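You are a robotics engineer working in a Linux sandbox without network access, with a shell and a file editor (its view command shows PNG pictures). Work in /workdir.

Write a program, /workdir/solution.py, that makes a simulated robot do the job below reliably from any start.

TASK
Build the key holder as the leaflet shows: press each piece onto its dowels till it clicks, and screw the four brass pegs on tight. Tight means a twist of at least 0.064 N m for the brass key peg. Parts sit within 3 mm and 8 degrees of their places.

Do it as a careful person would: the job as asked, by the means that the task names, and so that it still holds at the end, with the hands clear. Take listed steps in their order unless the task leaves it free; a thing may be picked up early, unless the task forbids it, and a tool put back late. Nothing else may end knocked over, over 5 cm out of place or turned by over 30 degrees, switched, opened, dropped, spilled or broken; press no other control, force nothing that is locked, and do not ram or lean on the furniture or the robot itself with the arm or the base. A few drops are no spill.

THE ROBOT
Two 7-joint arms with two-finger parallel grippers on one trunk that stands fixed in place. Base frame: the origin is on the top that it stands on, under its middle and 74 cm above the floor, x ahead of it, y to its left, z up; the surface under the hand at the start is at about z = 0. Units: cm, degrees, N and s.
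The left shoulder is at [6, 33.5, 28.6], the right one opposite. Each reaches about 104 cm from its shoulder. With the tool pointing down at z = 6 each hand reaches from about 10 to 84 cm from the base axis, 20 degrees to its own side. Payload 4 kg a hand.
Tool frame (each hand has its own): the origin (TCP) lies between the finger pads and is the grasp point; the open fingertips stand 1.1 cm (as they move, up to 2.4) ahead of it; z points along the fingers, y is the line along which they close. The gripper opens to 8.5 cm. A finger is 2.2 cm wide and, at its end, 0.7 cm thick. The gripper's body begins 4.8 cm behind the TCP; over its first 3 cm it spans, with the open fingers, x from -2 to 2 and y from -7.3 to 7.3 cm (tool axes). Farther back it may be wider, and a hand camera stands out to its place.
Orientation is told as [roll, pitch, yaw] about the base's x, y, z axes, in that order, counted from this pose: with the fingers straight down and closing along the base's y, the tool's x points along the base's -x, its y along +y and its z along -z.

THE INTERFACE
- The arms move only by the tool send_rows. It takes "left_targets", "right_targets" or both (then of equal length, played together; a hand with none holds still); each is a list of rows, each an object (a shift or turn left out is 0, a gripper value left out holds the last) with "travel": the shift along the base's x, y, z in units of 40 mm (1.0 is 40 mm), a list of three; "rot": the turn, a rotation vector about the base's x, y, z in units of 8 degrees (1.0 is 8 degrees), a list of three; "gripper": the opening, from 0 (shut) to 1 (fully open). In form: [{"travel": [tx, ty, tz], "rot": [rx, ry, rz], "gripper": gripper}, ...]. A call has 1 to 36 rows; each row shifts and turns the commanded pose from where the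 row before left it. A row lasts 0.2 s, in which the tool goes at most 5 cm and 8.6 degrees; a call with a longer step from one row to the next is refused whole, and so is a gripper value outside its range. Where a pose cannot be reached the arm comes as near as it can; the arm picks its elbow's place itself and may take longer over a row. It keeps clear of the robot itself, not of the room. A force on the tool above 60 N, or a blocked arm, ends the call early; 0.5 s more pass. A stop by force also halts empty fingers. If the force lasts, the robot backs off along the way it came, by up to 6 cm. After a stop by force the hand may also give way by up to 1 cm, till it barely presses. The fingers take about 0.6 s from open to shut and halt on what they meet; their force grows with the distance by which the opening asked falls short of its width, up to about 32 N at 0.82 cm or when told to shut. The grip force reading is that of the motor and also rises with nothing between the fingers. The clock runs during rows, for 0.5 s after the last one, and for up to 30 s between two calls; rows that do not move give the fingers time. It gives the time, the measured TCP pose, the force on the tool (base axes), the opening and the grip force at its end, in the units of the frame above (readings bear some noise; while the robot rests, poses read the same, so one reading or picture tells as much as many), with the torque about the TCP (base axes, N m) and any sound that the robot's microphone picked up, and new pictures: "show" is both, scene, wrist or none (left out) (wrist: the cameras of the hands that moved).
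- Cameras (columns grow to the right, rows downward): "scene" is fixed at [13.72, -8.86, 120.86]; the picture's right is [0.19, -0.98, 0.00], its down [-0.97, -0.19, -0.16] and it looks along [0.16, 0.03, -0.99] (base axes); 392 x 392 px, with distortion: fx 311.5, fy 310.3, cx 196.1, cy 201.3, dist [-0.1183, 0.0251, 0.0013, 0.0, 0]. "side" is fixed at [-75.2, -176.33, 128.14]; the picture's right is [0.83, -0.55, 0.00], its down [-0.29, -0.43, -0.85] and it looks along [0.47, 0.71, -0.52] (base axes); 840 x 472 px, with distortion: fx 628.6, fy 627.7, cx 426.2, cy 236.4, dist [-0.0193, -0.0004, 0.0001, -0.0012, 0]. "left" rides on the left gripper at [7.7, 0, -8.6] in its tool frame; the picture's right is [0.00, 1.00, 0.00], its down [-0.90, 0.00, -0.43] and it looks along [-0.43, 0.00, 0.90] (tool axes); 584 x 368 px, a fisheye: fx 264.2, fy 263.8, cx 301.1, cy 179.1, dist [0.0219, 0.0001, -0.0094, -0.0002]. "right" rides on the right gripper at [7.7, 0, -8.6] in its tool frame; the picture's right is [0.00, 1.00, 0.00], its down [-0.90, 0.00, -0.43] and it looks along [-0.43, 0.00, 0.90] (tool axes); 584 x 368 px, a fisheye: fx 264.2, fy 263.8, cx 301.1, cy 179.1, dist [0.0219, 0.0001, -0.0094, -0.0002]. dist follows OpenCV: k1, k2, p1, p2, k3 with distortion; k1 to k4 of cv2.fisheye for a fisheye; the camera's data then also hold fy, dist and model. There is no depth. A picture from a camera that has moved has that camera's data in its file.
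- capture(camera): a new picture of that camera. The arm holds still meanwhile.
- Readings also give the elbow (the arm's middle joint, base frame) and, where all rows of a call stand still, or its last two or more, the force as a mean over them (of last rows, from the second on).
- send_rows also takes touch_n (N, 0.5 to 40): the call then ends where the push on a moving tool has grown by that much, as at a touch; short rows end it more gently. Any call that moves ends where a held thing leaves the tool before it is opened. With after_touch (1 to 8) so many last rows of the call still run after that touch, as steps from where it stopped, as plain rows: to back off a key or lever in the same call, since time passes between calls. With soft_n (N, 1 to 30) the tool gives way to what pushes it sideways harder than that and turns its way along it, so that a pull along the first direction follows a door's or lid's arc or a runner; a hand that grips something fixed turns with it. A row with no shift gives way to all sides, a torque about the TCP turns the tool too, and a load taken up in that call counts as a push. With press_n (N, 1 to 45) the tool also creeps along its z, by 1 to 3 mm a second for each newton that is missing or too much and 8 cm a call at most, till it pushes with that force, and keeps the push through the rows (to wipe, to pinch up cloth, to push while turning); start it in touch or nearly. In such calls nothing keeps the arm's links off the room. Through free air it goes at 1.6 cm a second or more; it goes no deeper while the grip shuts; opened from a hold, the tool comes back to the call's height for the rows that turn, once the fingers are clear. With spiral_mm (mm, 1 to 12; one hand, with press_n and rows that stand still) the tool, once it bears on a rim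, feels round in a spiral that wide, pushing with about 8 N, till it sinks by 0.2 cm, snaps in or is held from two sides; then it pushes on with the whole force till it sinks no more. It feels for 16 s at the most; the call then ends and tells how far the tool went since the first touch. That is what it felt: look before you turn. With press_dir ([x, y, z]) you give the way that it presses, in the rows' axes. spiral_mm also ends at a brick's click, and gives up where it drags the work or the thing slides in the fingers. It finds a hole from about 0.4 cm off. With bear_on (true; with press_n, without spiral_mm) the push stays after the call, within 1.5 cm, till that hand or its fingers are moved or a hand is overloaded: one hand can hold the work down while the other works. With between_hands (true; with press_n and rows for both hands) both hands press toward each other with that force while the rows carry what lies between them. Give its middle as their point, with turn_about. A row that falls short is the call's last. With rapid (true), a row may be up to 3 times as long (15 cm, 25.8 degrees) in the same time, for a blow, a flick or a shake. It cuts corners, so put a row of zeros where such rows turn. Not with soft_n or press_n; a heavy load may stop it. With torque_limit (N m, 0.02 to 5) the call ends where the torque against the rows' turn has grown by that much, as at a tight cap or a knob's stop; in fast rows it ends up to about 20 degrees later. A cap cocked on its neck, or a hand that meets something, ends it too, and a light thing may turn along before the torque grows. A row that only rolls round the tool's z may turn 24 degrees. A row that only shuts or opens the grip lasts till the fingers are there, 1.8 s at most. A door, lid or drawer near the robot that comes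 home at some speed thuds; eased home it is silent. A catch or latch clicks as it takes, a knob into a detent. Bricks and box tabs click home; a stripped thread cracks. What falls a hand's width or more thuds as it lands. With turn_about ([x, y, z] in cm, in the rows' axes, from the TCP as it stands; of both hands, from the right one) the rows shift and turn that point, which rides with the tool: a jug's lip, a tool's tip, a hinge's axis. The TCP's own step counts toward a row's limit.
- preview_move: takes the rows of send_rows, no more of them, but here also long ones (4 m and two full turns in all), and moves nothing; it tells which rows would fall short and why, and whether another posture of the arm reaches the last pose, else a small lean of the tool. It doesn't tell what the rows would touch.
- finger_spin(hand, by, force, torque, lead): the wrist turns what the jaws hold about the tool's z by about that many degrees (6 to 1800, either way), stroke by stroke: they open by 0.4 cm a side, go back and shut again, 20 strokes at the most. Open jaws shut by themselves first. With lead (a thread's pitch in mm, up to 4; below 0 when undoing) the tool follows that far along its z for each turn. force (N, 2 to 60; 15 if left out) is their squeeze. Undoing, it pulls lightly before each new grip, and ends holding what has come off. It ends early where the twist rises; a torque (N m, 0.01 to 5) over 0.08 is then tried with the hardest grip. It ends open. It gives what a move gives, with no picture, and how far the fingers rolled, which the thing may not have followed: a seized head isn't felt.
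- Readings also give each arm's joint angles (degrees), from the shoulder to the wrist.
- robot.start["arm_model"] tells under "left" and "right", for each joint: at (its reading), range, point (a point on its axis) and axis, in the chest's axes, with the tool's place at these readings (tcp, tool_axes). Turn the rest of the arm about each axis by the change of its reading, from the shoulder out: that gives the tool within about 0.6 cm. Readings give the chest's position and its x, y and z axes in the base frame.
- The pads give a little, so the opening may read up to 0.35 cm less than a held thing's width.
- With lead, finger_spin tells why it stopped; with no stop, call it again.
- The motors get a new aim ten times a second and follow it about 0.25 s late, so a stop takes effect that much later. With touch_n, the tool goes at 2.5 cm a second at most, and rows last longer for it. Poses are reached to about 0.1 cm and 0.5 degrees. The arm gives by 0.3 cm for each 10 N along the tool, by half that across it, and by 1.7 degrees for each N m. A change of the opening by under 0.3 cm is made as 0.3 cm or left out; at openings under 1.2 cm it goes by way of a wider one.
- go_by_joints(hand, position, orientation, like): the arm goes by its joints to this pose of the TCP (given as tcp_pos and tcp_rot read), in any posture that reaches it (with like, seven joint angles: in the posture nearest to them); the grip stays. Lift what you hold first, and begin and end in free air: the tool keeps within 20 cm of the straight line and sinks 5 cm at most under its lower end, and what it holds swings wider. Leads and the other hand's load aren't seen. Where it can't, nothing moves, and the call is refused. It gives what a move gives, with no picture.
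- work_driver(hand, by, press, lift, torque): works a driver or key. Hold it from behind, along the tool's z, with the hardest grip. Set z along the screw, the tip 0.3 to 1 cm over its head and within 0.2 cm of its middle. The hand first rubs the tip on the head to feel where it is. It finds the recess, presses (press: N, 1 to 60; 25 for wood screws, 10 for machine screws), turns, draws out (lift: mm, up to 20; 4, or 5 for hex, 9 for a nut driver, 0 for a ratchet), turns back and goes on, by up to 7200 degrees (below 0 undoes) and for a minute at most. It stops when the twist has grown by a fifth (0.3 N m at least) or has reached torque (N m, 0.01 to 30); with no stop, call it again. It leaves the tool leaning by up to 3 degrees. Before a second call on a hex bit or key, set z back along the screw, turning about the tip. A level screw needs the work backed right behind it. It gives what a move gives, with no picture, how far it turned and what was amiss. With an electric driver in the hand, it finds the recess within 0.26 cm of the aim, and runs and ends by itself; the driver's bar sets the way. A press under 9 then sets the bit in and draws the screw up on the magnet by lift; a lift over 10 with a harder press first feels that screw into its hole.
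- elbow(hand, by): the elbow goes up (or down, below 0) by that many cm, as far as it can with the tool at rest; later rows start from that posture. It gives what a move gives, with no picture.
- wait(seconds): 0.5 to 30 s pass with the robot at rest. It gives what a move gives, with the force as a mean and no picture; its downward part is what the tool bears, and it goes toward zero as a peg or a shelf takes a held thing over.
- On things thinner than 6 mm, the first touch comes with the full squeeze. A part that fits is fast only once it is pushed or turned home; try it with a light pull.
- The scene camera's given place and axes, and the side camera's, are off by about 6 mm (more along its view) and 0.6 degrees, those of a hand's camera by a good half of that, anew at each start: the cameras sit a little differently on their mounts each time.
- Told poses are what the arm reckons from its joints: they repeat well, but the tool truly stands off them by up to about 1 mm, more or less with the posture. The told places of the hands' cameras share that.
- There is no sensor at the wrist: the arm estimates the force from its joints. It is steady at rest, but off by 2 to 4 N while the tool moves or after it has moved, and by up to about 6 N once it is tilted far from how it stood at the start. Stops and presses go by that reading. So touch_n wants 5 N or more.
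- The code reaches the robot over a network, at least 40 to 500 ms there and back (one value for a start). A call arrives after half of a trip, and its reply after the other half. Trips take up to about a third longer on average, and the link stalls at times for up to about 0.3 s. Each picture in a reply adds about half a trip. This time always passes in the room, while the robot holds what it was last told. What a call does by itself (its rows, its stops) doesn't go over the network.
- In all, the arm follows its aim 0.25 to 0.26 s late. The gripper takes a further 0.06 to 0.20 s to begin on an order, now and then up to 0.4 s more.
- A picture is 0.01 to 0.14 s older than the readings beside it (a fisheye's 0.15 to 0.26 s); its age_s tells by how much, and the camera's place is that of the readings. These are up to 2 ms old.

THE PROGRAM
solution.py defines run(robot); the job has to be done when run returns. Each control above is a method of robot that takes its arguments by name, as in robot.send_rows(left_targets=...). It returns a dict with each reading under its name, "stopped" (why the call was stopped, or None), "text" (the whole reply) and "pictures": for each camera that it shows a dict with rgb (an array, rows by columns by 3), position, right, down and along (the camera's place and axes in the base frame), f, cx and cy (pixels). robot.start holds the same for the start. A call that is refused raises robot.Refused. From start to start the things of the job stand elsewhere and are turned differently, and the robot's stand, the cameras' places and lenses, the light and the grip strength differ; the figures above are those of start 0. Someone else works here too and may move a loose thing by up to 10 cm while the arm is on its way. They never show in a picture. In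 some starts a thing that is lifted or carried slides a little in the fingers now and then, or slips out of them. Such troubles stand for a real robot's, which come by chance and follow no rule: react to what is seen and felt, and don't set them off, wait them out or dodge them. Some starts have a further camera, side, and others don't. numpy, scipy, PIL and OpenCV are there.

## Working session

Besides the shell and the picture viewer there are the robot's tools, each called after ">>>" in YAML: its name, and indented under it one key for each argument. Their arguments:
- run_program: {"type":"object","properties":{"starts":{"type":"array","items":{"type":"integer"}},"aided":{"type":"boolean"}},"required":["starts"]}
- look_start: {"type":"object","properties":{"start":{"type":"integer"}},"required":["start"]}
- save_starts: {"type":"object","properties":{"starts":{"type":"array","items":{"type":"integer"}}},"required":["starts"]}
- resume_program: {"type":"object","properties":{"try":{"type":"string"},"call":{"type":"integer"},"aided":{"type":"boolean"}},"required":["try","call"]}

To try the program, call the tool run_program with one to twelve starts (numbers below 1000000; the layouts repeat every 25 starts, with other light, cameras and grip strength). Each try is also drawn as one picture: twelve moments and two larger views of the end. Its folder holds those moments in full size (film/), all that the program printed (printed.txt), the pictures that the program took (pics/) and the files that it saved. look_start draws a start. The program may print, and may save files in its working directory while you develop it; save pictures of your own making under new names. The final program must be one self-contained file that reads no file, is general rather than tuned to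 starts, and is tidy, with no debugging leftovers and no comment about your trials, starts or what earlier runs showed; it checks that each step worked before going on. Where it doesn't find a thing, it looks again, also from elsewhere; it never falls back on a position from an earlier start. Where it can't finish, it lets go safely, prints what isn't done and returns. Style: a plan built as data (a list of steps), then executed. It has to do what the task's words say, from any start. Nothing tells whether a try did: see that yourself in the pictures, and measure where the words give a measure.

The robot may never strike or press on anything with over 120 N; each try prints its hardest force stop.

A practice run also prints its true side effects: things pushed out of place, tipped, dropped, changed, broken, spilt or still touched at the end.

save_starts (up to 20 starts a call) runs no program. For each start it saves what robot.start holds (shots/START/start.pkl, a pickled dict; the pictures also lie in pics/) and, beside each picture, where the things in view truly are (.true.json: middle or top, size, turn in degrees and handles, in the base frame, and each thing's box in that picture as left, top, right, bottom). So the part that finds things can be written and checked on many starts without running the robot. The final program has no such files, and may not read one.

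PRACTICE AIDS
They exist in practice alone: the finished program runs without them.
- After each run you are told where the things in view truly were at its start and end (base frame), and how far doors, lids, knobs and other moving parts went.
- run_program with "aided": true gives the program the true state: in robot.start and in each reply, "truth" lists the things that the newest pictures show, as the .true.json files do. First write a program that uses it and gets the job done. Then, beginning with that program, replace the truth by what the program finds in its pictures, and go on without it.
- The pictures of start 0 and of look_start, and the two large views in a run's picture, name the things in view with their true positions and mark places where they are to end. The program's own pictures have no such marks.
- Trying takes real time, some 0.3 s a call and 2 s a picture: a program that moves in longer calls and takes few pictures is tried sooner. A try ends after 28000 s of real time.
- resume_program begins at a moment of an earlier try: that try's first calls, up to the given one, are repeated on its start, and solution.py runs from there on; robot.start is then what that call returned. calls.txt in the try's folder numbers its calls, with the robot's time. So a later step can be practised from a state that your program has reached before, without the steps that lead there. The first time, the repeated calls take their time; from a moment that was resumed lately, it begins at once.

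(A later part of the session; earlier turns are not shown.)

```bash
cd /workdir; cat src/g_plan.py src/h_take.py
```

```text
# ---------------------------------------------------------------------------------------------
# Choosing a grip, and where to take a part with it
# ---------------------------------------------------------------------------------------------

SLACK = 0.6                         # by how much the fingers open to let go among neighbours
DRAG = 7.0                          # how far a part is pulled out of a tight place
LEANS = (0, 12, -12, 22, -22, 32, -32, 42, 52)


@dataclass(eq=False)
class Move:
    """One hand takes a part as it rests, and brings it to the target."""
    hand: Hand
    grip: np.ndarray                # the tool's pose in the part's frame
    width: float
    opening: float
    cost: float
    aim: str = None                 # "fit", "set down", "hand over", "put away" or "drag"
    target: np.ndarray = None
    swing: int = 0                  # how far the hand can turn clockwise at the target


def pinch(part, centre, yaw, lean, low):
    """The tool's pose and opening for a grip round this point, with the fingertips at the height low.

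    A lean above zero tips the hand away from its camera.
    """
    frame = shift(*centre) @ turn(z=yaw)
    outline = apply(inverse(frame) @ part.pose, part.kind.solid.edges[:, :3])
    across = outline[(np.abs(outline[:, 0]) < 1.15) & (outline[:, 2] > low - centre[2]), 1]
    width = np.ptp(across)
    sine, cosine, rise = abs(math.sin(math.radians(lean))), math.cos(math.radians(lean)), max(0.3, centre[2] - low)
    wide = min(rise * cosine / max(sine, 1e-6), (2.2 - rise * sine) / cosine)
    side = -1 if lean < 0 else 1
    corner = shift(side * (wide - rise * sine / cosine) / 2, (across.min() + across.max()) / 2, low - centre[2])
    return frame @ corner @ DOWN @ turn(y=lean) @ shift(1.1 * side, 0, -fingertip(width)), width


def holds(part, spare):
    """The middle, the yaw and the drawback of each way to hold a part; spare ones don't serve to fit it."""
    kind, pose, size = part.kind, part.pose, part.kind.solid.size
    flat = abs(pose[2, 2]) > 0.5
    if kind is PEG and not flat:
        return [(apply(pose, (0, 0, 0.85)), heading(pose[:3, 2]), 0)]
    ways = [(apply(pose, (x, y, 0)), heading(pose[:3, 0]) + angle, 0.3 * abs(x)) for x, y, angle in kind.holds if flat]
    if spare and not (flat and kind.round):
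        for along, across in permutations(np.argsort(np.abs(pose[2, :3]))[:2]):
            reach = min(3.1, size[along] / 2 - 1.1)
            ways += [(pose[:3, 3] + offset * pose[:3, along], heading(pose[:3, along]), 1.2 * flat + 0.2 * abs(offset))
                     for offset in ((0, -reach, reach) if reach > 1.5 else (0,)) if size[across] < 7]
    return ways


def grips(part, leans, lows=None, spare=True):
    """Ways to grip a part: the tool's pose in its frame, the width and the drawback."""
    rest = part.settled if part.askew else part
    if lows is None:
        lows = max(0.25, rest.pose[2, 3] - 0.9) + np.array((0, 0.3, 0.6) if part.askew else (0,))
    for (centre, yaw, drawback), flip, lean, low in product(holds(rest, spare), (0, 180), leans, lows):
        pose, width = pinch(rest, centre, yaw + flip, lean, low)
        bite = rest.corners[:, 2].max() - low
        unseen = max(0, apply(inverse(pose), rest.corners)[:, 0].max() - CAMERA[0] - 1.5)
        yield inverse(rest.pose) @ pose, width, drawback + unseen + 3 * max(0, 1.2 - bite) + 0.3 * abs(bite - 1.5)


def last_resorts(part):
    """Grips for a part in a tight place: along or across any of its axes, also off its middle or by its top alone."""
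    middle, axes, top = part.pose[:3, 3], part.pose[:3, :3].T, part.corners[:, 2].max()
    lows = np.arange(top - 0.7, max(0.25, part.corners[:, 2].min() + 0.2, top - 2.3), -0.5)
    yaws = {round(heading(axis) / 3) * 3 % 90 for axis in axes if abs(axis[2]) < 0.8}
    for yaw, quarter in product(range(0, 90, 15) if part.kind.round and abs(axes[2, 2]) > 0.8 else yaws, range(0, 360, 90)):
        frame = shift(*middle[:2]) @ turn(z=yaw + quarter)
        x, y, z = apply(inverse(frame) @ part.pose, part.kind.solid.edges[:, :3]).T
        reach = max(0.7, np.ptp(x) / 2 - 0.4)
        for offset, low in product(np.linspace(-reach, reach, max(5, 2 * round(reach / 0.8) + 1)), lows):
            between = y[(np.abs(x - offset) < 1.15) & (z > low)]
            for lean in (0, 20, -20) if len(between) and 1 < np.ptp(between) < 7 else ():
                pose, width = pinch(part, apply(frame, (offset, 0, middle[2])), yaw + quarter, lean, low)
                yield inverse(part.pose) @ pose, width, abs(offset) + 2 * max(0, 1.5 - top + low)


def tipped(part, grip):
    """The part as it rests after a quarter turn about the line of the fingers."""
    pose = part.settled.pose
    return Part(part.kind, turn(*90 * (pose @ grip)[:3, 1]) @ pose).settled


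def tipping_grips(part):
    """Grips that tip a part toward upright, with the fingers clear of the table before and after."""
    for grip, width, drawback in grips(part, (-20, -26, -32)):
        after = tipped(part, grip).pose
        if after[2, 2] > part.settled.pose[2, 2] + 0.7 and after[2, 3] < 2.5:
            lowest = apply(after @ grip, (-1.1, 0, fingertip(width)))[2], apply(after @ grip, (1.1, 0, fingertip(width)))[2]
            yield inverse(after) @ shift(z=max(0, 0.3 - min(lowest))) @ after @ grip, width, drawback


def taking_over(kind, grip):
    """The other hand's grip on a long part, toward its other end and a quarter turn farther round, and its width."""
    along, across, toward = np.round(grip[:3, :3].T)
    outward, inward = -along * np.sign(along @ grip[:3, 3]), across * (-1 if across[2] > 0 else 1)
    depth, width = np.abs([inward, toward]) @ kind.solid.size
    other = shift(*2.3 * outward + (min(2.0, depth - 0.3) - depth / 2 - fingertip(width)) * inward)
    other[:3, :3] = np.c_[outward, np.cross(inward, outward), inward]
    return other, width


class Planner:
    """Finds the next move for a part on the way to its place."""

    def __init__(self, bench, part, step):
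        self.bench, self.part, self.step = bench, part, step
        self.hulls = {hand: bench.obstacles(hand, part, parked=True) + bench.pins for hand in bench.hands}
        self.known = {}

    def cost(self, hand, pose, opening, room, extra=()):
        """How awkward and how tight it is to come down to a pose; infinite without this much room."""
        key = (hand, opening, room, len(extra), np.round(pose, 2).tobytes())
            cost = self.bench.strain(hand, pose)
            if cost < math.inf:
                cost = max(cost, self.bench.strain(hand, shift(z=CRUISE) @ pose) - 1)
                points = apply(pose, hand_shape(opening))
                gap = clearance(points, self.hulls[hand])
                free = gap >= room and points[:, 2].min() > 0.15 and clearance(points, extra) > 0.1
                free = free and all(clearance(points + (0, 0, z), self.hulls[hand]) >= room for z in (3, CRUISE))
                cost += 3 * self.bench.mishaps(hand, pose)
                cost = cost + max(0, 2 - gap / (2 * room)) if free else math.inf
            self.known[key] = cost

    def picks(self, part, ways, margins=(2.2, 1.1), room=0.3):
        """The ways to take a part with these grips, the best first. A hand that is there already is preferred."""
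        moves, itself = [], [Hull(part.corners)]
        for (grip, width, drawback), hand in product(ways, self.bench.hands):
            pose = part.pose @ grip
            cost, margin = min((self.cost(hand, pose, width + margin, room, itself) + 2.2 - margin, margin) for margin in margins)
            if cost < math.inf:
                moves.append(Move(hand, grip, width, width + margin, cost + drawback - 2 * (part is self.part and alike(pose, hand.pose))))
        return sorted(moves, key=lambda move: move.cost)

    def fittings(self, part):
        """Moves that take a standing part straight to its place.

        The hand needs room to swing there: to screw a peg on, or to try the window the other way round.
        """
        kind, pitch = part.kind, part.kind.period or 15
        lows = [1.9] if kind is PEG else np.arange(max(0.35, kind.height - 2.25), kind.height - 0.6, 0.3)
        seats = [self.bench.board @ self.step.seat @ turn(z=-angle) for angle in range(0, 360, pitch)]
        if any(Part(kind, seats[0]).overlaps(other) for other in self.bench.loose(kind) if other is not self.part):
            return []
        moves = []
        for move in self.picks(part, grips(part, [0], lows, spare=False)):
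            costs = [self.cost(move.hand, seat @ move.grip, move.width + SLACK + 0.4 * (kind is PEG), 0.12) for seat in seats]
            for swing, drawback in {WINDOW: [(90, 0)], PEG: [(120, 0), (60, 2), (30, 4)]}.get(kind, [(0, 0)]):
                worst = np.max([np.roll(costs, -count) for count in range(swing // pitch + 1)], axis=0)
                if worst.min() < math.inf:
                    moves.append(replace(move, aim="fit", cost=move.cost + worst.min() + drawback, target=seats[worst.argmin()], swing=swing))
        return sorted(moves, key=lambda move: move.cost)

    @cached_property
    def spots(self):
        """Free places on the table from which the part can be fitted, each with its drawback."""
        bench, seat = self.bench, self.bench.board @ self.step.seat
        cells = apply(bench.board, raised(grid(*(np.arange(low + 10, high - 9, 3.0) for low, high in zip(*bench.table))), 0.6))
        fitters = [hand for hand in bench.hands if 25.5 < hand.polar(seat)[1] < 71]
        spots = []
        for cell in cells:
            stretch = min(abs(math.dist(cell[:2], hand.shoulder[:2]) - 44) for hand in fitters or bench.hands)
            gap = clearance(cell[None], self.hulls[bench.hands[0]], 9.0)
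            if stretch < 20 and gap > 3.5:
                cramped = 0.15 * max(0, stretch - 8) + 0.4 * (9 - gap) + 0.25 * max(0, 16 - cell[0])
                spots.append((0.03 * math.dist(cell, self.part.pose[:3, 3]) + cramped, cell[:2]))
        spread = []
        for cost, spot in sorted(spots, key=lambda entry: entry[0]):
            if all(math.dist(spot, other) > 7 for _, other in spread):
                spread.append((cost, spot))
        return spread[:24]

    def settings(self, move, rest):
        """Ways to set the gripped part down so that it rests like this one, the best first."""
        level = shift(*-rest.pose[:2, 3]) @ rest.pose
        options = [(drawback, shift(*spot) @ turn(z=yaw) @ level) for drawback, spot in self.spots for yaw in range(0, 360, 30)]
        rated = [(drawback + self.bench.strain(move.hand, target @ move.grip), drawback, target) for drawback, target in options]
        for strain, drawback, target in sorted(rated, key=lambda entry: entry[0]):
            if strain < math.inf and clearance(apply(target, rest.kind.solid.edges[:, :3]), self.hulls[move.hand], 3.0) > 2.2:
                cost = self.cost(move.hand, target @ move.grip, move.width + 1.6, 0.5)
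                if cost < math.inf:
                    yield replace(move, aim="set down", cost=move.cost + drawback + cost, target=target)

    def showings(self, giver, grip):
        """The poses in which a long part can be held out to the other hand, the best first."""
        kind, taker = self.part.kind, self.bench.other(giver)
        other, width = taking_over(kind, grip)
        slant = levelled(np.eye(4), -unit(grip[:3, 2] + other[:3, 2]))
        poses = [shift(x, y, 10.5) @ turn(z=yaw) @ slant for x, y, yaw in grid(range(20, 51, 6), range(-20, 21, 10), range(0, 360, 20))]
        rated = [(self.bench.strain(giver, pose @ grip) + self.bench.strain(taker, pose @ other), pose) for pose in poses]
        for strain, pose in sorted(rated, key=lambda entry: entry[0]):
            if strain < math.inf and clearance(apply(pose, kind.solid.edges[:, :3]), self.hulls[giver]) >= 2:
                stances = [(hand, pose @ hold @ shift(z=z)) for hand, hold in ((giver, grip), (taker, other)) for z in (0, -5)]
                if all(self.bench.strain(hand, stance) < math.inf and
                       clearance(apply(stance, hand_shape(width + 3)), self.hulls[hand]) >= 2 for hand, stance in stances):
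                    yield pose

    def raisings(self, part):
        """Moves that bring a part a quarter turn nearer to upright; long ones go from hand to hand for that."""
        if part.kind.solid.size.max() > 8 and part.settled.pose[2, 3] < 3:
            for move in self.picks(part, grips(part, [0])):
                if move.grip[:3, 3] @ move.grip[:3, 0] > 3 and all(
                        next(self.showings(move.hand, turn(y=angle) @ move.grip), None) is not None for angle in (0, 180)):
                    yield replace(move, aim="hand over")
        else:
            for move in self.picks(part, tipping_grips(part)):
                settings = islice(self.settings(move, tipped(part, move.grip)), 12)
                yield from islice((each for each in settings if next(self.advances(Part(part.kind, each.target)), None)), 2)

    def drags(self, part):
        """Moves that pull a part out of a tight place on the table, with the shut fingers pressed on its top."""
        top, edges = part.corners[:, 2].max(), apply(part.pose, part.kind.solid.edges[:, :3])
        face, ways, moves = part.corners[part.corners[:, 2] > top - 0.2], raised(circle(1, corners=12)), []
        narrowest = np.ptp(face @ ways.T, axis=0).min()
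        for hand, way in product(self.bench.hands, () if part.askew else ways):
            shifts = [shift(*length * way) for length in np.linspace(0, DRAG, 4)]
            room = [clearance(apply(each, edges), self.hulls[hand], 9.0) for each in shifts]
            for yaw, lean in product(range(0, 360, 90), (0, 25, 40, 50)) if min(room) >= min(room[0], 1) and room[-1] > room[0] + 2 else ():
                pose = turn(*lean * np.cross(UP, way)) @ turn(z=heading(way) + yaw) @ DOWN
                points = apply(pose, hand_shape(0))
                pose = shift(*face.mean(axis=0) + narrowest / 4 * way - points[points[:, 2] < points[:, 2].min() + 0.01].mean(axis=0)) @ pose
                cost = max(self.cost(hand, each @ pose, 0, 1.0) for each in shifts) + 9 - room[-1]
                if cost < math.inf:
                    moves.append(Move(hand, inverse(part.pose) @ pose, 0, 0, cost, "drag", shifts[-1] @ part.pose))
        return sorted(moves, key=lambda move: move.cost)

    def advances(self, part):
        return self.raisings(part) if not part.upright else iter(() if part.askew else self.fittings(part))

    def moves(self):
        """The possible next moves, the best first: on toward the place, or else to where that is easier."""
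        part = self.part
        direct = list(islice(self.advances(part), 4))
        bearable = 5.5 if part.upright else 13
        yield from (move for move in direct if move.cost < bearable)
        awkward = [(move.cost, move) for move in direct if move.cost >= bearable]
        rest, picks, drags = part.settled if part.askew else part, self.picks(part, grips(part, LEANS))[:5], self.drags(part)
        yield from (drag for drag in drags if all(drag.cost + 4 < move.cost for move in picks))
        shifts = [shifting for move in picks for shifting in islice(self.settings(move, rest), 8)]
        for shifting in sorted(shifts, key=lambda move: move.cost):
            following = next(self.advances(Part(part.kind, shifting.target)), None)
            if following and following.cost + 2 < min((move.cost for move in direct), default=math.inf):
                if following.cost < bearable:
                    yield shifting
                else:
                    awkward.append((following.cost + 2 + shifting.cost / 4, shifting))
        yield from (move for _, move in sorted(awkward, key=lambda entry: entry[0]))
        yield from (replace(move, aim="put away") for move in self.picks(part, last_resorts(part), (1.2, 0.6), 0.05))
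        yield from drags


# ---------------------------------------------------------------------------------------------
# Taking a part, setting it down and handing it over
# ---------------------------------------------------------------------------------------------

def mesh_angle(view, pose):
    """By how much the sieve's wires are turned from the pose's axes."""
    points = grid(*[np.linspace(-1.3, 1.3, 45)] * 2)
    lightness = sample(view.tints[..., 0], view.project(apply(pose, raised(points, SIEVE.height / 2)))[None])[0]
    window = np.maximum(0, 1 - (points ** 2).sum(axis=1) / 1.3 ** 2)
    ripple = window * (lightness - np.average(lightness, weights=window))
    waves = circle(2 * math.pi / MESH_PITCH, corners=360)[:180]
    power = np.abs(np.exp(1j * waves @ points.T) @ ripple) ** 2
    return wrap((power[:90] + power[90:]).argmax(), 90)


def upside_down(view, part):
    """Whether the picture shows holes in the face taken for the part's top, or none in its underside."""
    kind, facing = part.kind, unit(apply(inverse(part.pose), view.eye))[2]

    def lightness(points, percent):
        pixels = view.project(apply(part.pose, raised(points, math.copysign(kind.height / 2, facing))))
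        return np.percentile(sample(view.tints[..., 0], pixels), percent) if view.shows(pixels).all() else math.nan

    holes, percent = (kind.holes + [(y, x) for x, y in kind.holes], 0) if kind is WINDOW else (kind.holes, 15)
    darker = np.array([lightness(circle(0.12, *hole, 8), 50) - lightness(circle(0.55, *hole, 16), percent) for hole in holes])
    return abs(facing) > 0.4 and np.isfinite(darker).any() and (darker < -0.2).any() == (facing > 0)


def examine(bench, view, part):
    """What a close picture shows of a part: at its place as it should rest, or else any way up, or else round about."""
    kind, mask = part.kind, bench.bare_top(view)
    seen = fit_part(view, kind, part.place, 1.5, mask)
    if BOARD.contains(apply(inverse(bench.board), seen.pose[:3, 3] * (1, 1, 0) + UP)):
        seen.score = 0.0
    if part.fallen or seen.score < SURE + 0.15:
        odd = fit_fallen(view, kind, part.pose, 2.5, mask, bench.ground())
        seen = surest([seen, replace(odd, score=odd.score - (0.08 if part.fallen else 0.18)), *detect(view, kind, mask)])
    if part.fallen and part.score > seen.score:
        still = rate(view, kind, refine(view, [(kind.solid, np.eye(4))], part.pose, (0.1, 0.1, 0.05, 1, 1, 1)), mask, True)
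        if still.score > max(0.3, seen.score - 0.1):
            seen = replace(still, score=(still.score + part.score) / 2)
    seen.fallen |= part.fallen
    if seen.fallen and kind is not PEG:
        if seen.pose[:3, 2] @ part.pose[:3, 2] < 0:
            seen.pose = seen.pose @ turn(y=180)
        if upside_down(view, seen):
            seen.pose = seen.pose @ turn(y=180)
    if seen.fallen and seen.upright and not seen.askew:
        seen = fit_part(view, kind, seen.place, 0.6, mask)
    if kind is SIEVE and not seen.fallen:
        seen.pose = spun(seen.pose, mesh_angle(view, seen.pose))
    return seen


def sight(bench, hand, part):
    """Takes a close look at a loose part, and gives it as it is now, or None if it has gone."""
    view = bench.look(hand)
    bench.lose(part)
    bench.blank(view, part.kind)
    seen = examine(bench, view, part)
    if seen.score < SURE - 0.05 or distance(seen.pose, part.pose) > 3:
        print(f"The {part.kind.name} is not where it was.")
        bench.doubted.append(part)
    if seen.score < SURE - 0.05:
        return None
    bench.parts.append(seen)
    return seen


def approach(bench, step):
    """Brings a hand over a part for this step; gives the part, and a move that close looks bear out."""
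    seen, agreed = None, 0
    for _ in range(8):
        if missing(step.kind, bench.parts):
            search(bench, step.kind)
        parts = sorted(bench.loose(step.kind), key=lambda part: (
            part is not bench.parts[-1], not part.upright, distance(part.pose, bench.board @ step.seat)))
        since = len(bench.shunned)
        for part, move in ((part, move) for part in parts for move in Planner(bench, part, step).moves()):
            lookout = move.hand.over(part.pose @ move.grip)
            if part is seen and alike(lookout, move.hand.pose):
                return part, move
            if not bench.mishaps(move.hand, lookout, since):
                with suppress(NoWay):
                    bench.go(move.hand, lookout, move.opening)
                    break
                bench.shunned.append((move.hand, lookout))
        else:
            bench.lose(parts[0])
            bench.doubted.append(parts[0])
            raise Setback(f"no hand can get at the {step.kind.name}")
        if part is seen and agreed >= 2:
            return part, move
        earlier, seen = seen, sight(bench, move.hand, part)
        if seen is None:
            bench.shunned.append((move.hand, part.pose @ move.grip))
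        agreed = agreed + 1 if part is earlier and seen and cdist(seen.corners, part.corners).min(axis=1).max() < 0.4 else 0
    raise Setback(f"the {step.kind.name} is not to be made out")


def close_on(hand, part, grip, width):
    """Shuts the fingers, which centre the part between them and square it."""
    pose = part.pose
    hand.grip(0)
    if hand.width < 0.5 or abs(hand.width - width + 0.05) > (1.0 if part.fallen else 0.35):
        hand.release(max(1.0, width + 1 - hand.width))
        part.fallen = True
        raise Setback(f"the fingers did not get the {part.kind.name} as meant")
    hand.holding = part
    hand.held = nudged(inverse(grip), difference(inverse(hand.pose) @ pose, inverse(grip)) * (1, 0, 1, 0, 1, 0))


def take(part, move):
    hand, pose = move.hand, part.pose @ move.grip
    hand.move(hand.over(pose), opening=move.opening, rest=3)
    if hand.move(pose, 1.0, touch_n=8)["stopped"]:
        raise Setback(f"the fingers met something by the {part.kind.name}")
    hand.settle(pose, 0.08, 0.6)
    close_on(hand, part, move.grip, move.width)


def drag(bench, part, move):
    """Presses the shut fingers on a part and pulls it over the table."""
    hand, pose = move.hand, part.pose @ move.grip
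    bench.shunned.append((hand, pose))
    hand.move(hand.over(pose), opening=0, rest=3)
    if hand.move(shift(z=0.8) @ pose, 1.0, touch_n=8)["stopped"] or not hand.move(shift(z=-0.6) @ pose, 0.15, touch_n=5)["stopped"]:
        raise Setback(f"the fingers did not come down on the {part.kind.name}")
    hand.move(move.target @ inverse(part.pose) @ hand.pose, 0.5, press_n=7, press_dir=[0, 0, -1])
    part.pose = move.target
    hand.rise()


def set_down(bench, hand, target):
    part, pose = hand.holding, target @ inverse(hand.held)
    bench.go(hand, hand.over(pose))
    early = hand.move(shift(z=0.9) @ pose, 1.0, touch_n=8)["stopped"]
    if early and not part.fallen:
        part.fallen = True
        raise Setback(f"something is in the way of the {part.kind.name}")
    if early or not hand.move(shift(z=-0.8) @ pose, 0.15, touch_n=5)["stopped"]:
        part.fallen = True
    hand.release(1.6)
    part.pose = target
    hand.rise()


def put_away(bench, hand, step):
    """Sets the held part down on the side that is farthest from the hand: on a free spot, or else straight below."""
    part, grip = hand.holding, inverse(hand.held)
    rest = Part(part.kind, DOWN @ hand.held).settled
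    rest.pose[2, 3] += max(0, 0.25 - apply(rest.pose @ grip, hand_shape(hand.width))[:, 2].min())
    for move in sorted(islice(Planner(bench, part, step).settings(Move(hand, grip, hand.width, 0, 0), rest), 16), key=lambda move: move.cost):
        with suppress(NoWay):
            bench.shunned.append((hand, move.target @ grip))
            return set_down(bench, hand, move.target)
    part.fallen = True
    hand.move(shift(z=-apply(hand.pose, hand.shape(hand.width))[:, 2].min()) @ hand.pose, 0.4, touch_n=6)
    hand.release(SLACK)
    hand.rise()


def hand_over(bench, part, step, giver):
    """The other hand takes a long part a quarter turn farther round, and sets it down."""
    taker = bench.other(giver)
    for _ in range(2):
        grip, width = taking_over(part.kind, inverse(giver.held))
        for pose in islice(Planner(bench, part, step).showings(giver, inverse(giver.held)), 6):
            with suppress(NoWay):
                bench.go(giver, pose @ inverse(giver.held))
                bench.travel(taker, part.pose @ grip @ shift(z=-5), width + 3)
                break
        else:
            raise Setback("the hands cannot meet")
        view = bench.look(taker)
        fit = refit(view, part, giver.pose[:3, :3])
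        if fit.support > 0.4:
            part.pose = fit.pose
        if not upside_down(view, part):
            break
        giver.held = giver.held @ turn(y=180)
    else:
        raise Setback(f"the {part.kind.name} shows holes on both sides")
    pose = part.pose @ grip
    taker.move(pose @ shift(z=-4))
    if taker.move(pose, 1.0, touch_n=8)["stopped"]:
        taker.move(pose @ shift(z=-5))
        raise Setback(f"the fingers met the {part.kind.name} too early")
    taker.settle(pose, 0.08, 0.6)
    close_on(taker, part, grip, width)
    giver.release(2.0)
    giver.move(giver.pose @ shift(z=-5), 1.5)
    part.pose = taker.pose @ taker.held
    put_away(bench, taker, step)
```

```bash
cd /workdir; cat src/i_fit.py src/j_run.py src/b_kit.py
```

```text
# ---------------------------------------------------------------------------------------------
# Fitting a part
# ---------------------------------------------------------------------------------------------

def find_seat(bench, hand, view, seat):
    """Where the picture shows a seat, going by the board, its pins and the fitted parts."""
    bodies = [(solid, inverse(seat) @ bench.board @ pose) for solid, pose in bench.landmarks()]
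    blockers = [(part.kind.solid, part.pose) for part in bench.parts if part.pose[2, 3] > BOARD_TOP + 0.5]
    return refine(view, bodies, hand.board @ inverse(bench.board) @ seat, (0.15, 0.15, 0.04, 0.3, 0.3, 0.4),
                  blockers=blockers, windows=(4, 3, 2, 1.5, 1, 0.8))


def line_up(bench, hand, seat):
    """The tool's pose that puts the held part on its seat, from a picture of both."""
    view, part, axes = bench.look(hand), hand.holding, hand.pose[:3, :3]
    free = refit(view, part, axes)
    starts = [part.pose, shifted_in_picture(view, part.pose, view.project(free.pose[:3, 3]) - view.project(part.pose[:3, 3]))]
    steady = max((polished(view, part.kind, pose, (0.2, 0.12, 0, 0, 0, 1), axes) for pose in starts), key=lambda fit: fit.support)
    slid = free.support > steady.support + (0.3 if part.kind is SHELF else 0.15) and np.abs(difference(free.pose, steady.pose) / (0.3, 0.3, 0.3, 3, 3, 3)).max() > 1
    part.pose = free.pose if slid else steady.pose
    if part.kind is SIEVE and abs(mesh_angle(view, part.pose)) < 20:
        part.pose = spun(part.pose, mesh_angle(view, part.pose))
    hand.held = inverse(hand.pose) @ part.pose
    if slid or steady.support < 0.3:
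        part.fallen = True
        raise Setback(f"the {part.kind.name} does not sit in the fingers as it was taken")
    found = find_seat(bench, hand, view, seat)
    if found.support < 0.35:
        raise Setback("the board is not to be made out")
    return found.pose @ inverse(hand.held)


def lower(bench, hand, seat):
    """Lines the held part up and lowers it, clear of close neighbours, till it bears; gives the tool's pose at the seat."""
    points = apply(seat, hand.holding.kind.solid.edges[:, :3])
    beside = [hull for hull in (Hull(part.corners) for part in bench.parts if part.step) if clearance(points, [hull]) < 0.4]
    aside = max([np.zeros(3), *raised(circle(0.3))], key=lambda step: clearance(points + step, beside))
    above = shift(z=max([BOARD_TOP + DOWEL_HEIGHT, *(hull.high[2] for hull in beside)]) - BOARD_TOP + 0.4) @ shift(*aside)
    pose = above @ hand.board @ inverse(bench.board) @ seat @ inverse(hand.held)
    if not alike(hand.pose, pose):
        bench.go(hand, hand.over(pose))
    if hand.move(shift(z=0.6) @ pose, 1.0, touch_n=8)["stopped"]:
        raise Setback("the way down to the board is not free")
    hand.move(pose, 0.5, touch_n=8, rest=2)
    for _ in range(3):
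        goal = line_up(bench, hand, seat)
        miss = difference(above @ goal, hand.pose)
        hand.settle(above @ goal)
        if np.linalg.norm(miss[:3]) < 0.4 and np.linalg.norm(miss[3:]) < 2:
            break
    close = shift(z=DOWEL_HEIGHT + 0.2) @ goal
    if not hand.move(shift(*aside) @ close, 0.4, touch_n=6)["stopped"]:
        hand.settle(close)
        hand.move(shift(z=-0.2) @ goal, 0.1, touch_n=6)
    return goal


def comes_off(bench, hand):
    """Pulls lightly at the held part. The board lies loose in its frame: if it comes along, it is put back."""
    pose, part, clicks, before = hand.pose, hand.holding, bench.link.clicks, bench.look(hand)
    before.free &= ~before.hidden_by(part.corners, 0.7)
    points = raised(part.pose[:2, 3] + grid(*[np.arange(-7, 7, 0.1)] * 2), BOARD_TOP - 0.01)
    points = points[BOARD.contains(apply(inverse(bench.board), points)) & before.shows(before.project(points))]
    held_back = any(hand.move(shift(z=0.7) @ pose, 0.2, touch_n=10, rest=2)["stopped"] for _ in range(2))
    if not held_back and bench.link.clicks <= clicks:
        after = bench.look(hand)
        points = points[after.shows(after.project(points))][None]
        stayed, followed = (np.abs(sample(after.image, view.project(points)) - sample(before.image, before.project(points))).mean()
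                            for view in (after, before))
        if stayed < followed:
            return True
    hand.move(shift(z=-0.7) @ hand.pose, 0.15, touch_n=6)
    return False


def engage(bench, hand, seat, force, height):
    """Feels for the pins with the held part; says whether it has gone onto them, to this height over its seat or lower."""
    goal, clicks = lower(bench, hand, seat), bench.link.clicks

    def on_pins():
        x, y, z = difference(hand.pose, goal)[:3]
        return bench.link.clicks > clicks or math.hypot(x, y) < 0.45 and -0.35 < z < height

    for _ in range(3):
        outcome = hand.play([{}] * 4, press_n=force, **({} if on_pins() else {"spiral_mm": 2.5}))["stopped"]
        if on_pins():
            return True
        if "sank" not in (outcome or ""):
            break
    if not comes_off(bench, hand):
        return True
    hand.rise()
    return False


def caught(bench, hand, seat):
    """Takes the push off the held part, and feels whether its dowels hold it, on all sides that have no close neighbour."""
    pose, points = hand.pose, apply(seat, hand.holding.kind.solid.edges[:, :3])
    neighbours = [Hull(part.corners) for part in bench.parts if part.step]
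    hand.move(shift(z=0.5) @ pose)
    for way in raised(circle(0.6, corners=4)) @ seat[:3, :3].T:
        if clearance(points + way / 2, neighbours) > 0:
            hand.move(shift(*way) @ pose, 0.07, touch_n=7, rest=1)
            if distance(hand.pose, pose) > 0.3:
                return False
    return True


def goes_on(bench, hand, seat):
    """Presses the held piece down as hard as the grip allows; says whether it is on its dowels."""
    clicks = bench.link.clicks
    if not engage(bench, hand, seat, 14, 0.3):
        return False
    if bench.link.clicks <= clicks:
        hand.play([{}] * 6, press_n=20)
    if bench.link.clicks > clicks or caught(bench, hand, seat) or not comes_off(bench, hand):
        return True
    hand.rise()
    return False


def stays_on(bench, move, part):
    """Takes hold of a part on its seat again, and says whether it is fast."""
    part.fallen = True
    take(part, replace(move, opening=move.width + SLACK))
    return not comes_off(bench, move.hand)


def push_home(bench, hand, step):
    """Presses on the part's top with the shut fingers, till it clicks."""
    clicks = bench.link.clicks
    hand.grip(0)
    for (x, y), force in [((0, 0), 32), *((hole, 44) for hole in step.kind.holes)]:
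        pose = hand.pose
        pose[:3, 3] = apply(hand.board @ step.seat, (x, y, step.kind.height / 2 + fingertip(0)))
        hand.move(hand.over(pose))
        hand.move(shift(z=1.4) @ pose, 1.0, touch_n=8)
        hand.move(shift(z=-0.3) @ pose, 0.2, touch_n=6)
        hand.play([{}] * 8, press_n=force)
        hand.rise()
        if bench.link.clicks > clicks:
            return


def press_on(bench, move, step):
    """Presses the held piece onto its dowels till it clicks. If no click is heard, a light pull tells whether it is fast."""
    hand, part, clicks = move.hand, move.hand.holding, bench.link.clicks
    if not any(goes_on(bench, hand, seat) for seat in (move.target, spun(move.target, -move.swing))):
        part.fallen = True
        raise Setback(f"the {step.kind.name} does not find its dowels")
    part.pose[2, 3] = move.target[2, 3]
    hand.release(SLACK)
    hand.rise()
    if bench.link.clicks <= clicks:
        push_home(bench, hand, step)
    if bench.link.clicks <= clicks:
        if not stays_on(bench, move, part):
            raise Setback(f"the {step.kind.name} does not click home")
        hand.release(SLACK)
        hand.rise()


def tighten(bench, hand, swing):
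    """Turns the held peg stroke by stroke and lets it go; says whether it has come tight."""
    start, rolled, stops = hand.pose, 0, 0
    start[:2, 3] = hand.holding.pose[:2, 3]
    hand.holding.fallen, hand.holding = True, None
    while rolled < 1800:
        reply = bench.link.call("finger_spin", hand=hand.name, by=swing, force=20, torque=0.12, lead=1.0)
        if hand.width < 0.5:
            raise Setback("the peg has come off its stud")
        rolled += reply["fingers rolled"]
        tight = "twist" in (reply["stopped"] or "")
        stops += bool(reply["stopped"])
        if tight and rolled > 900 or stops > 2:
            break
        hand.move(shift(z=-min(rolled, 1080) / 3600) @ start, swing=8.5)
    hand.rise()
    return tight


def screw_on(bench, move, step):
    """Screws the held peg onto its stud till it is tight."""
    hand, part = move.hand, move.hand.holding
    if not any(engage(bench, hand, move.target, 8, 0.5) for _ in range(2)):
        raise Setback(f"the {step.kind.name} does not find its stud")
    for _ in range(3):
        if tighten(bench, hand, move.swing):
            return
        if not stays_on(bench, move, part):
            raise Setback(f"the {step.kind.name} does not take its thread")
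    hand.release(SLACK)
    raise Impasse(f"a {step.kind.name} does not come tight")


def shows_seated(bench, hand, view, step):
    """Whether the picture shows the step's part on its seat."""
    seat = find_seat(bench, hand, view, bench.board @ step.seat).pose
    blockers = [(part.kind.solid, part.pose) for part in bench.parts if part.step and part.step is not step]
    fit = refine(view, [(step.kind.solid, np.eye(4))], seat, (0.2, 0.2, 0, 0, 0, 3), blockers=blockers)
    return fit.support > 0.35 and np.abs(difference(fit.pose, seat) / (0.3, 0.3, 0.3, 8, 8, 8)).max() < 1


def confirm(bench, hand, part):
    """Checks from where the hand is, and if need be from other sides, that a fitted part sits on its seat."""
    others = (bench.look_from(hand, bench.above(hand, part.pose[:3, 3], 12, (twist, twist + 30))) for twist in (75, 165, 255))
    if not any(shows_seated(bench, hand, view, part.step) for view in filter(None, chain([bench.look(hand)], others))):
        part.step, part.fallen = None, True
        raise Setback(f"the {part.kind.name} does not sit on its seat")


def mend(bench, hand):
    """Presses the pieces down again after a pop, the nearest first, till there is a click for each of them."""
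    pieces = [part for part in bench.parts if part.step and part.kind is not PEG]
    for part in sorted(pieces, key=lambda part: distance(part.pose, hand.pose)):
        if bench.link.clicks < len(pieces):
            confirm(bench, hand, part)
            push_home(bench, hand, part.step)
    bench.link.popped = False


def attach(bench, move, step):
    """Fits the held part and checks the work."""
    hand, part = move.hand, move.hand.holding
    (screw_on if step.kind is PEG else press_on)(bench, move, step)
    part.pose, part.step = bench.board @ step.seat, step
    confirm(bench, hand, part)
    if bench.link.popped:
        mend(bench, hand)


# ---------------------------------------------------------------------------------------------
# Carrying out the plan
# ---------------------------------------------------------------------------------------------

ATTEMPTS = 30


def advance(bench, step):
    """Makes one move with a part for this step."""
    part, move = approach(bench, step)
    if move.aim == "drag":
        return drag(bench, part, move)
    poses = [pose @ move.grip for pose in (part.pose, move.target) if pose is not None]
    try:
        take(part, move)
        if distance(part.pose, bench.board @ step.seat) < 0.7 and part.upright and not comes_off(bench, move.hand):
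            print(f"The {step.kind.name} is fast on its seat already.")
            part.pose, part.step = bench.board @ step.seat, step
            move.hand.release(SLACK)
        elif move.aim == "hand over":
            hand_over(bench, part, step, move.hand)
        elif move.aim == "put away":
            put_away(bench, move.hand, step)
        elif move.aim == "set down":
            set_down(bench, move.hand, move.target)
        else:
            attach(bench, move, step)
    except Setback:
        part.score = 0.0
        bench.shunned += [(move.hand, pose) for pose in poses]
        raise


def recover(bench, step):
    """Leaves both hands empty and clear of the work."""
    for hand in bench.hands:
        if hand.holding and hand.width < 0.5:
            hand.holding.fallen = True
            bench.lose(hand.holding)
            hand.holding = None
        hand.rise()
        if hand.holding:
            put_away(bench, hand, step)


def carry_out(bench, plan):
    """Works through the steps in their order; one that has come undone is taken up again."""
    attempts = dict.fromkeys(plan, 0)
    while step := next((step for step in plan if step in bench.pending()), None):
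        if attempts[step] == ATTEMPTS:
            raise Impasse(f"the {step.kind.name} could not be fitted")
        if attempts[step] == 0:
            bench.shunned.clear()
        attempts[step] += 1
        try:
            recover(bench, step)
            advance(bench, step)
        except (Setback, ValueError) as setback:
            print(f"Trying again, as {setback}.")


def stand_clear(bench, step):
    """Sets down what is still held, and takes both hands away from the work."""
    for _ in range(3):
        with suppress(Setback):
            recover(bench, step)
            for hand in bench.hands:
                bench.make_way(hand, apply(bench.board, raised(BOARD.outline)))
            return


def run(robot):
    bench = Bench(robot)
    try:
        get_bearings(bench)
        survey(bench)
        carry_out(bench, PLAN)
    except (Impasse, Setback) as reason:
        print(f"Stopping, as {reason}.")
    left = bench.pending()
    if bench.table is not None:
        stand_clear(bench, (left or PLAN)[0])
    undone = ", ".join(f"{step.kind.name} (page {step.page})" for step in left)
    print(f"Not done: {undone}." if left else "The key holder is built.")


# ---------------------------------------------------------------------------------------------
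# The kit, as the leaflet shows it. Board frame: x to the right, y toward the roof.
# ---------------------------------------------------------------------------------------------

@dataclass(eq=False)
class Kind:
    name: str
    solid: Solid
    tint: tuple                     # its mean colour, as in View.tints
    period: float                   # it looks the same after a turn of so many degrees
    holes: list
    holds: list                     # where it is gripped: x, y, and the turn of the fingers' line from y
    lying: np.ndarray = None        # its pose on the table when it lies on its side
    bare: tuple = None              # the colour of its sides and underside, where that differs

    @property
    def height(self):
        return self.solid.size[2]

    @property
    def round(self):
        return self.holds is ALL_ROUND

    @cached_property
    def surface(self):
        return filled(self.solid.corners, 0.6)

    @property
    def rests(self):
        """The poses in which it is laid out on the table, each with its period."""
        standing = (shift(z=self.height / 2), self.period)
        return [standing] if self.lying is None else [standing, (self.lying, self.period or 360)]


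def pair(x, y):
    return [(-x, -y), (x, y)]


def bar(name, length, height, tint, hole, offsets):
    holds = [(x, 0, 0) for x in sorted({0, *offsets, *(-x for x in offsets)})]
    return Kind(name, slab(rectangle(length, 1.4), height), tint, 180, pair(hole, 0), holds, shift(z=0.7) @ turn(x=90))


ALL_ROUND = [(0, 0, angle) for angle in range(0, 180, 15)]
PANES = [rectangle(1.35, 1.35, *middle) for middle in rectangle(1.72, 1.72)]
MESH_PITCH = 0.55
OVEN = [rectangle(2.65, 1.75, 0, -0.65), rectangle(5.7, 0.5, 0, 1.5)]

WINDOW = Kind("window", slab(rectangle(4.2, 4.2), 1.6, PANES), (-0.3, -0.2, 0.23), 90, pair(1.1, 0), [(0, 0, 0), (0, 0, 90)],
              bare=(-0.5, -0.5, 0.4))
DOOR = Kind("door", slab(rectangle(4.2, 8.4), 1.6), (-0.65, -0.36, -0.24), 180, pair(0, 2.6), [(0, 0, 90)])
SIEVE = Kind("sieve", slab(circle(1.9, corners=36), 1.6), (0.1, 0.09, 0.07), 90, [(0, 0)], ALL_ROUND, bare=(-0.1, 0.18, 0.22))
PESTLE = Kind("pestle", slab(mirrored((0.5, -2.9), (0.8, -2.5), (0.8, -1.2), (0.5, -0.5), (0.5, 0.5), (0.8, 1.2), (0.8, 2.5), (0.5, 2.9)), 1.8),
              (-0.85, 0.19, 0.09), 180, pair(0, 1.8), [(0, 0, 90)])
POT = Kind("pot", slab(mirrored((1.1, -1.3), (1.8, -0.6), (1.9, 0.2), (1.4, 1.3)), 2.0),
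           (-1.1, 0.07, 0.03), 360, pair(0.8, 0), [(0, 0, 0)])
MORTAR = Kind("mortar", slab(mirrored((1.7, -2.2), (1.7, -1.5), (1.0, -0.7), (1.83, 0.6), (1.9, 2.2)), 2.2),
              (-0.35, 0.03, 0.0), 360, pair(0, 1.5), [(0, 1.2, 90)])
STOVE = Kind("stove", slab(rectangle(6.0, 3.8), 2.2, OVEN), (-0.75, 0.7, 0.09), 360, pair(1.8, 0), [(0, 0, 90)])
JAR = Kind("water jar", slab(mirrored((0.85, -1.9), (1.5, -0.8), (1.5, 0.4), (0.7, 1.2), (0.9, 1.9)), 2.0),
           (-0.42, 0.54, 0.27), 360, pair(0, 0.7), [(0, -0.2, 90)])
CHEESE = Kind("cheese", slab(circle(1.3), 1.8), (-0.2, 0.15, 0.69), 0, [(0, 0)], ALL_ROUND)
ROOF = bar("roof", 26.6, 4.0, (-1.05, 0.09, 0.06), 10, [4.3])
LEDGE = bar("ledge", 24.0, 3.2, (-0.68, 0.37, 0.23), 9, [3.15, 4.1])
SHELF = bar("shelf", 8.8, 2.6, (-0.57, 0.35, 0.22), 2.8, [2.2])
BARS = (ROOF, LEDGE, SHELF)
LONG = (ROOF, LEDGE)
PEG = Kind("brass peg", Solid(circle(1), [(0.88, -1.7), (0.88, -0.63), (0.55, -0.5), (0.55, 0.31), (1, 0.6), (1, 1.45), (0.78, 1.7)]),
           (-0.5, 0.25, 0.61), 0, [(0, 0)], ALL_ROUND, shift(z=0.95) @ turn(y=-88))


@dataclass(eq=False)
class Step:
    page: int
    kind: Kind
    place: tuple                    # x, y and turn on the board

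    @property
    def seat(self):
        x, y, angle = self.place
        return shift(x, y, BOARD_TOP + self.kind.height / 2) @ turn(z=angle)

    @property
    def pins(self):
        pin = STUD if self.kind is PEG else DOWEL
        return [(pin, self.seat @ shift(x, y, -self.kind.height / 2)) for x, y in self.kind.holes]


PLAN = [
    Step(2, WINDOW, (8.4, 13.6, 0)),
    Step(2, DOOR, (8.4, 5.0, 0)),
    Step(2, PEG, (-9, -4.2, 0)),
    Step(2, PEG, (-3, -4.2, 0)),
    Step(2, PEG, (3, -4.2, 0)),
    Step(2, PEG, (9, -4.2, 0)),
    Step(3, SIEVE, (1.4, 13.8, 0)),
    Step(3, PESTLE, (0.2, 8.2, 0)),
    Step(3, POT, (-7.8, 6.0, 0)),
    Step(3, MORTAR, (0.2, 3.0, 0)),
    Step(3, STOVE, (-7.8, 2.7, 0)),
    Step(4, ROOF, (0, 16.8, 13.5)),
    Step(4, LEDGE, (0, 0, 0)),
    Step(4, SHELF, (-7.2, 9.2, 0)),
    Step(4, JAR, (-4.8, 11.9, 0)),
    Step(4, CHEESE, (-9.8, 11.3, 0)),
]
```

```bash
cd /workdir; ls runs | tail -15; cat dev/n.sh; cat dev/x_log.py | head -80; grep -n -i "drag" runs/043_start2081/printed.txt | head -20
```

```text
037_start57
037_start70
037_start72
043_start1028
043_start2009
043_start2017
043_start2030
043_start2045
043_start2052
043_start2057
043_start2076
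043_start2079
043_start2081
043_start2084
043_start2091
#!/bin/bash
# n.sh RUN from to : compact notes
grep -v "fits \[\|HEARD snap\|  grip w\|  set down\|engage True" /workdir/runs/$1/notes.txt | awk -v a=$2 -v b=$3 '$1>=a && $1<=b' | sed 's/array(//g; s/  */ /g' | cut -c1-${4:-150}


import pickle, time, os
np.set_printoptions(precision=2, suppress=True, linewidth=170)
LOG = []; CALLS = []; TAG = ['']; NOTES = []; STATE = {}
_call = Link.call
def _snap():
    b = STATE.get('bench')
    if b is None or b.board is None: return None
    return dict(board=b.board.copy(), parts=[(p.kind.name, p.pose.copy(), PLAN.index(p.step) if p.step else None) for p in b.parts],
                hands=[(h.mount, b.parts.index(h.holding) if h.holding in b.parts else None, h.held) for h in b.hands])
def _logged(self, control, **a):
    r = _call(self, control, **a)
    CALLS.append((TAG[0], control, a, {k: v for k, v in r.items() if k not in ('pictures', 'truth')}))
    if control == 'capture':
        LOG.append((TAG[0], r['pictures'][a['camera']], {**{k: v for k, v in self.reading.items() if k != 'pictures'}, 'truth': r.get('truth'), 'camera': a['camera'], 'state': _snap(), 'call': len(CALLS)}))
    if control == 'preview_move' and 'every row is in reach' not in r['text']: note('PREVIEW', r['text'][:200].replace('\n', ' '))
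    for n in ('left', 'right'):
        q = r.get(n + '_joint angles')
        if q and (q[5] < 0 or q[1] < 3 or abs(q[4]) > 125 or abs(q[2]) > 125) and STATE.get('flip' + n, -99) < len(CALLS) - 40: STATE['flip' + n] = len(CALLS); note('FLIP', n, np.round(q))
    if r.get('heard'): note('HEARD', r['heard'])
    return r
Link.call = _logged
def note(*a):
    b = STATE.get('bench')
    NOTES.append('%4.0f c%d p%d ' % (b.link.reading['time'] if b else 0, len(CALLS), len(LOG)) + ' '.join(str(x) for x in a))
_print = print
def print(*a):
    note('PRINT', *a); STATE['prints'] = STATE.get('prints', 0) + 1
    if STATE['prints'] < 9 or a[0][:3] in ('Sto', 'Not') or 'built' in a[0]: _print('t%.0f' % STATE['bench'].link.reading['time'], *[str(x)[:110] for x in a])
def save():
    pickle.dump(LOG, open('log.pkl', 'wb')); pickle.dump(CALLS, open('calls.pkl', 'wb')); open('notes.txt', 'w').write('\n'.join(NOTES) + '\n')
    b = STATE['bench']
    if b.table is not None: pickle.dump(dict(board=b.board, table=b.table, walls=[w.corners for w in b.walls], boards=[h.board for h in b.hands], mounts=[h.mount for h in b.hands], furniture={k: h.corners for k, h in b.furniture.items()}), open('bench.pkl', 'wb'))
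_init = Bench.__init__
def _binit(self, robot):
    _init(self, robot); STATE['bench'] = self
Bench.__init__ = _binit
def hook(name, before=None, after=None):
    f = globals()[name]
    def g(*a, **k):
        old = TAG[0]; TAG[0] = name
        pre = before(*a, **k) if before else None
        try: r = f(*a, **k)
        finally: TAG[0] = old
        if after: after(r, pre, *a, **k)
        return r
    globals()[name] = g
def _desc(part, m):
    a = m.hand.polar(part.pose @ m.grip); s = '%s %s %s at %s r%.0f t%.0f l%.0f w%.2f' % (part.kind.name, m.aim, m.hand.name, part.pose[:3, 3], a[1], a[3], np.linalg.norm(a[4:]), m.width)
    if m.target is not None: s += ' -> %s t%.0f' % (m.target[:3, 3], m.hand.polar(m.target @ m.grip)[3])
    return s + ' c%.1f' % m.cost
hook('get_bearings', after=lambda r, p, b: note('board', b.board[:2, 3], heading(b.board[:3, 0]), b.table, [difference(h.mount, np.eye(4)) for h in b.hands]))
hook('survey', after=lambda r, p, b: note('survey', len(b.parts), [k for k in b.furniture if k[0] not in ('mast','board')], ['%s %.2f' % (x.kind.name[:4], x.score) for x in b.parts if x.score < 0.6]))
hook('search', before=lambda b, k: note('search', k.name), after=lambda r, p0, b, k: note('  found', '%.2f' % b.parts[-1].score, b.parts[-1].pose[:3, 3], round(angle_between(b.parts[-1].pose[:3, 2], UP))))
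hook('sight', before=lambda b, h, p: p.pose, after=lambda r, p0, b, h, p: note('  sight', p.kind.name, r and ('%.2f' % r.score, (r.pose - p0)[:3, 3], 'FALLEN tilt %.0f' % angle_between(r.pose[:3, 2], UP) if r.fallen else '')))
hook('take', before=lambda p, m: note('take', _desc(p, m)), after=lambda r, p0, p, m: note('  grip w%.2f F%.0f' % (m.hand.width, m.hand.read('gripper_force'))))
hook('set_down', after=lambda r, p0, b, h, t: note('  set down'))
hook('hand_over')
hook('drag', before=lambda b, p, m: note('drag', _desc(p, m)))
hook('upside_down', after=lambda r, p0, v, p: note('  holes', r))
hook('line_up', before=lambda b, h, s: (h.held, h.pose), after=lambda r, p0, b, h, s: note('  line_up held', difference(h.held, p0[0]), 'miss', np.r_[p0[1][:3, :3].T @ difference(r, p0[1])[:3], p0[1][:3, :3].T @ difference(r, p0[1])[3:]]))
hook('lower', after=lambda r, p0, b, h, s: note('  lower h%.2f' % (h.pose[2, 3] - r[2, 3]), 'F', h.read('force')))
hook('engage', after=lambda r, p0, *a: note('  engage', r))
hook('caught', after=lambda r, p0, *a: note('  caught', r))
hook('comes_off', after=lambda r, p0, *a: note('  comes_off', r))
hook('push_home', before=lambda b, h, s: note('  push_home', s.kind.name))
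hook('mend', before=lambda b, h: note('  mend', b.link.clicks))
hook('screw_on', before=lambda *a: len(CALLS), after=lambda r, p0, b, m, s: note('  screwed', r, sum(c[3].get('fingers rolled', 0) for c in CALLS[p0:]), [c[3]['stopped'][:30] for c in CALLS[p0:] if c[1] == 'finger_spin' and c[3]['stopped']]))
hook('shows_seated', after=lambda r, p0, b, h, v, s: note('  seated', r, FITS[-1]))
FITS = []
_refine = refine
def refine(view, bodies, pose, *a, **k):
    f = _refine(view, bodies, pose, *a, **k)
    if TAG[0] in ('line_up', 'shows_seated', 'hand_over'): FITS.append('%.2f/%.2f %s' % (f.support, f.seen, difference(f.pose, pose)))
    return f
_line_up = line_up
def line_up(b, h, s):
    n = len(FITS)
    try: return _line_up(b, h, s)
```

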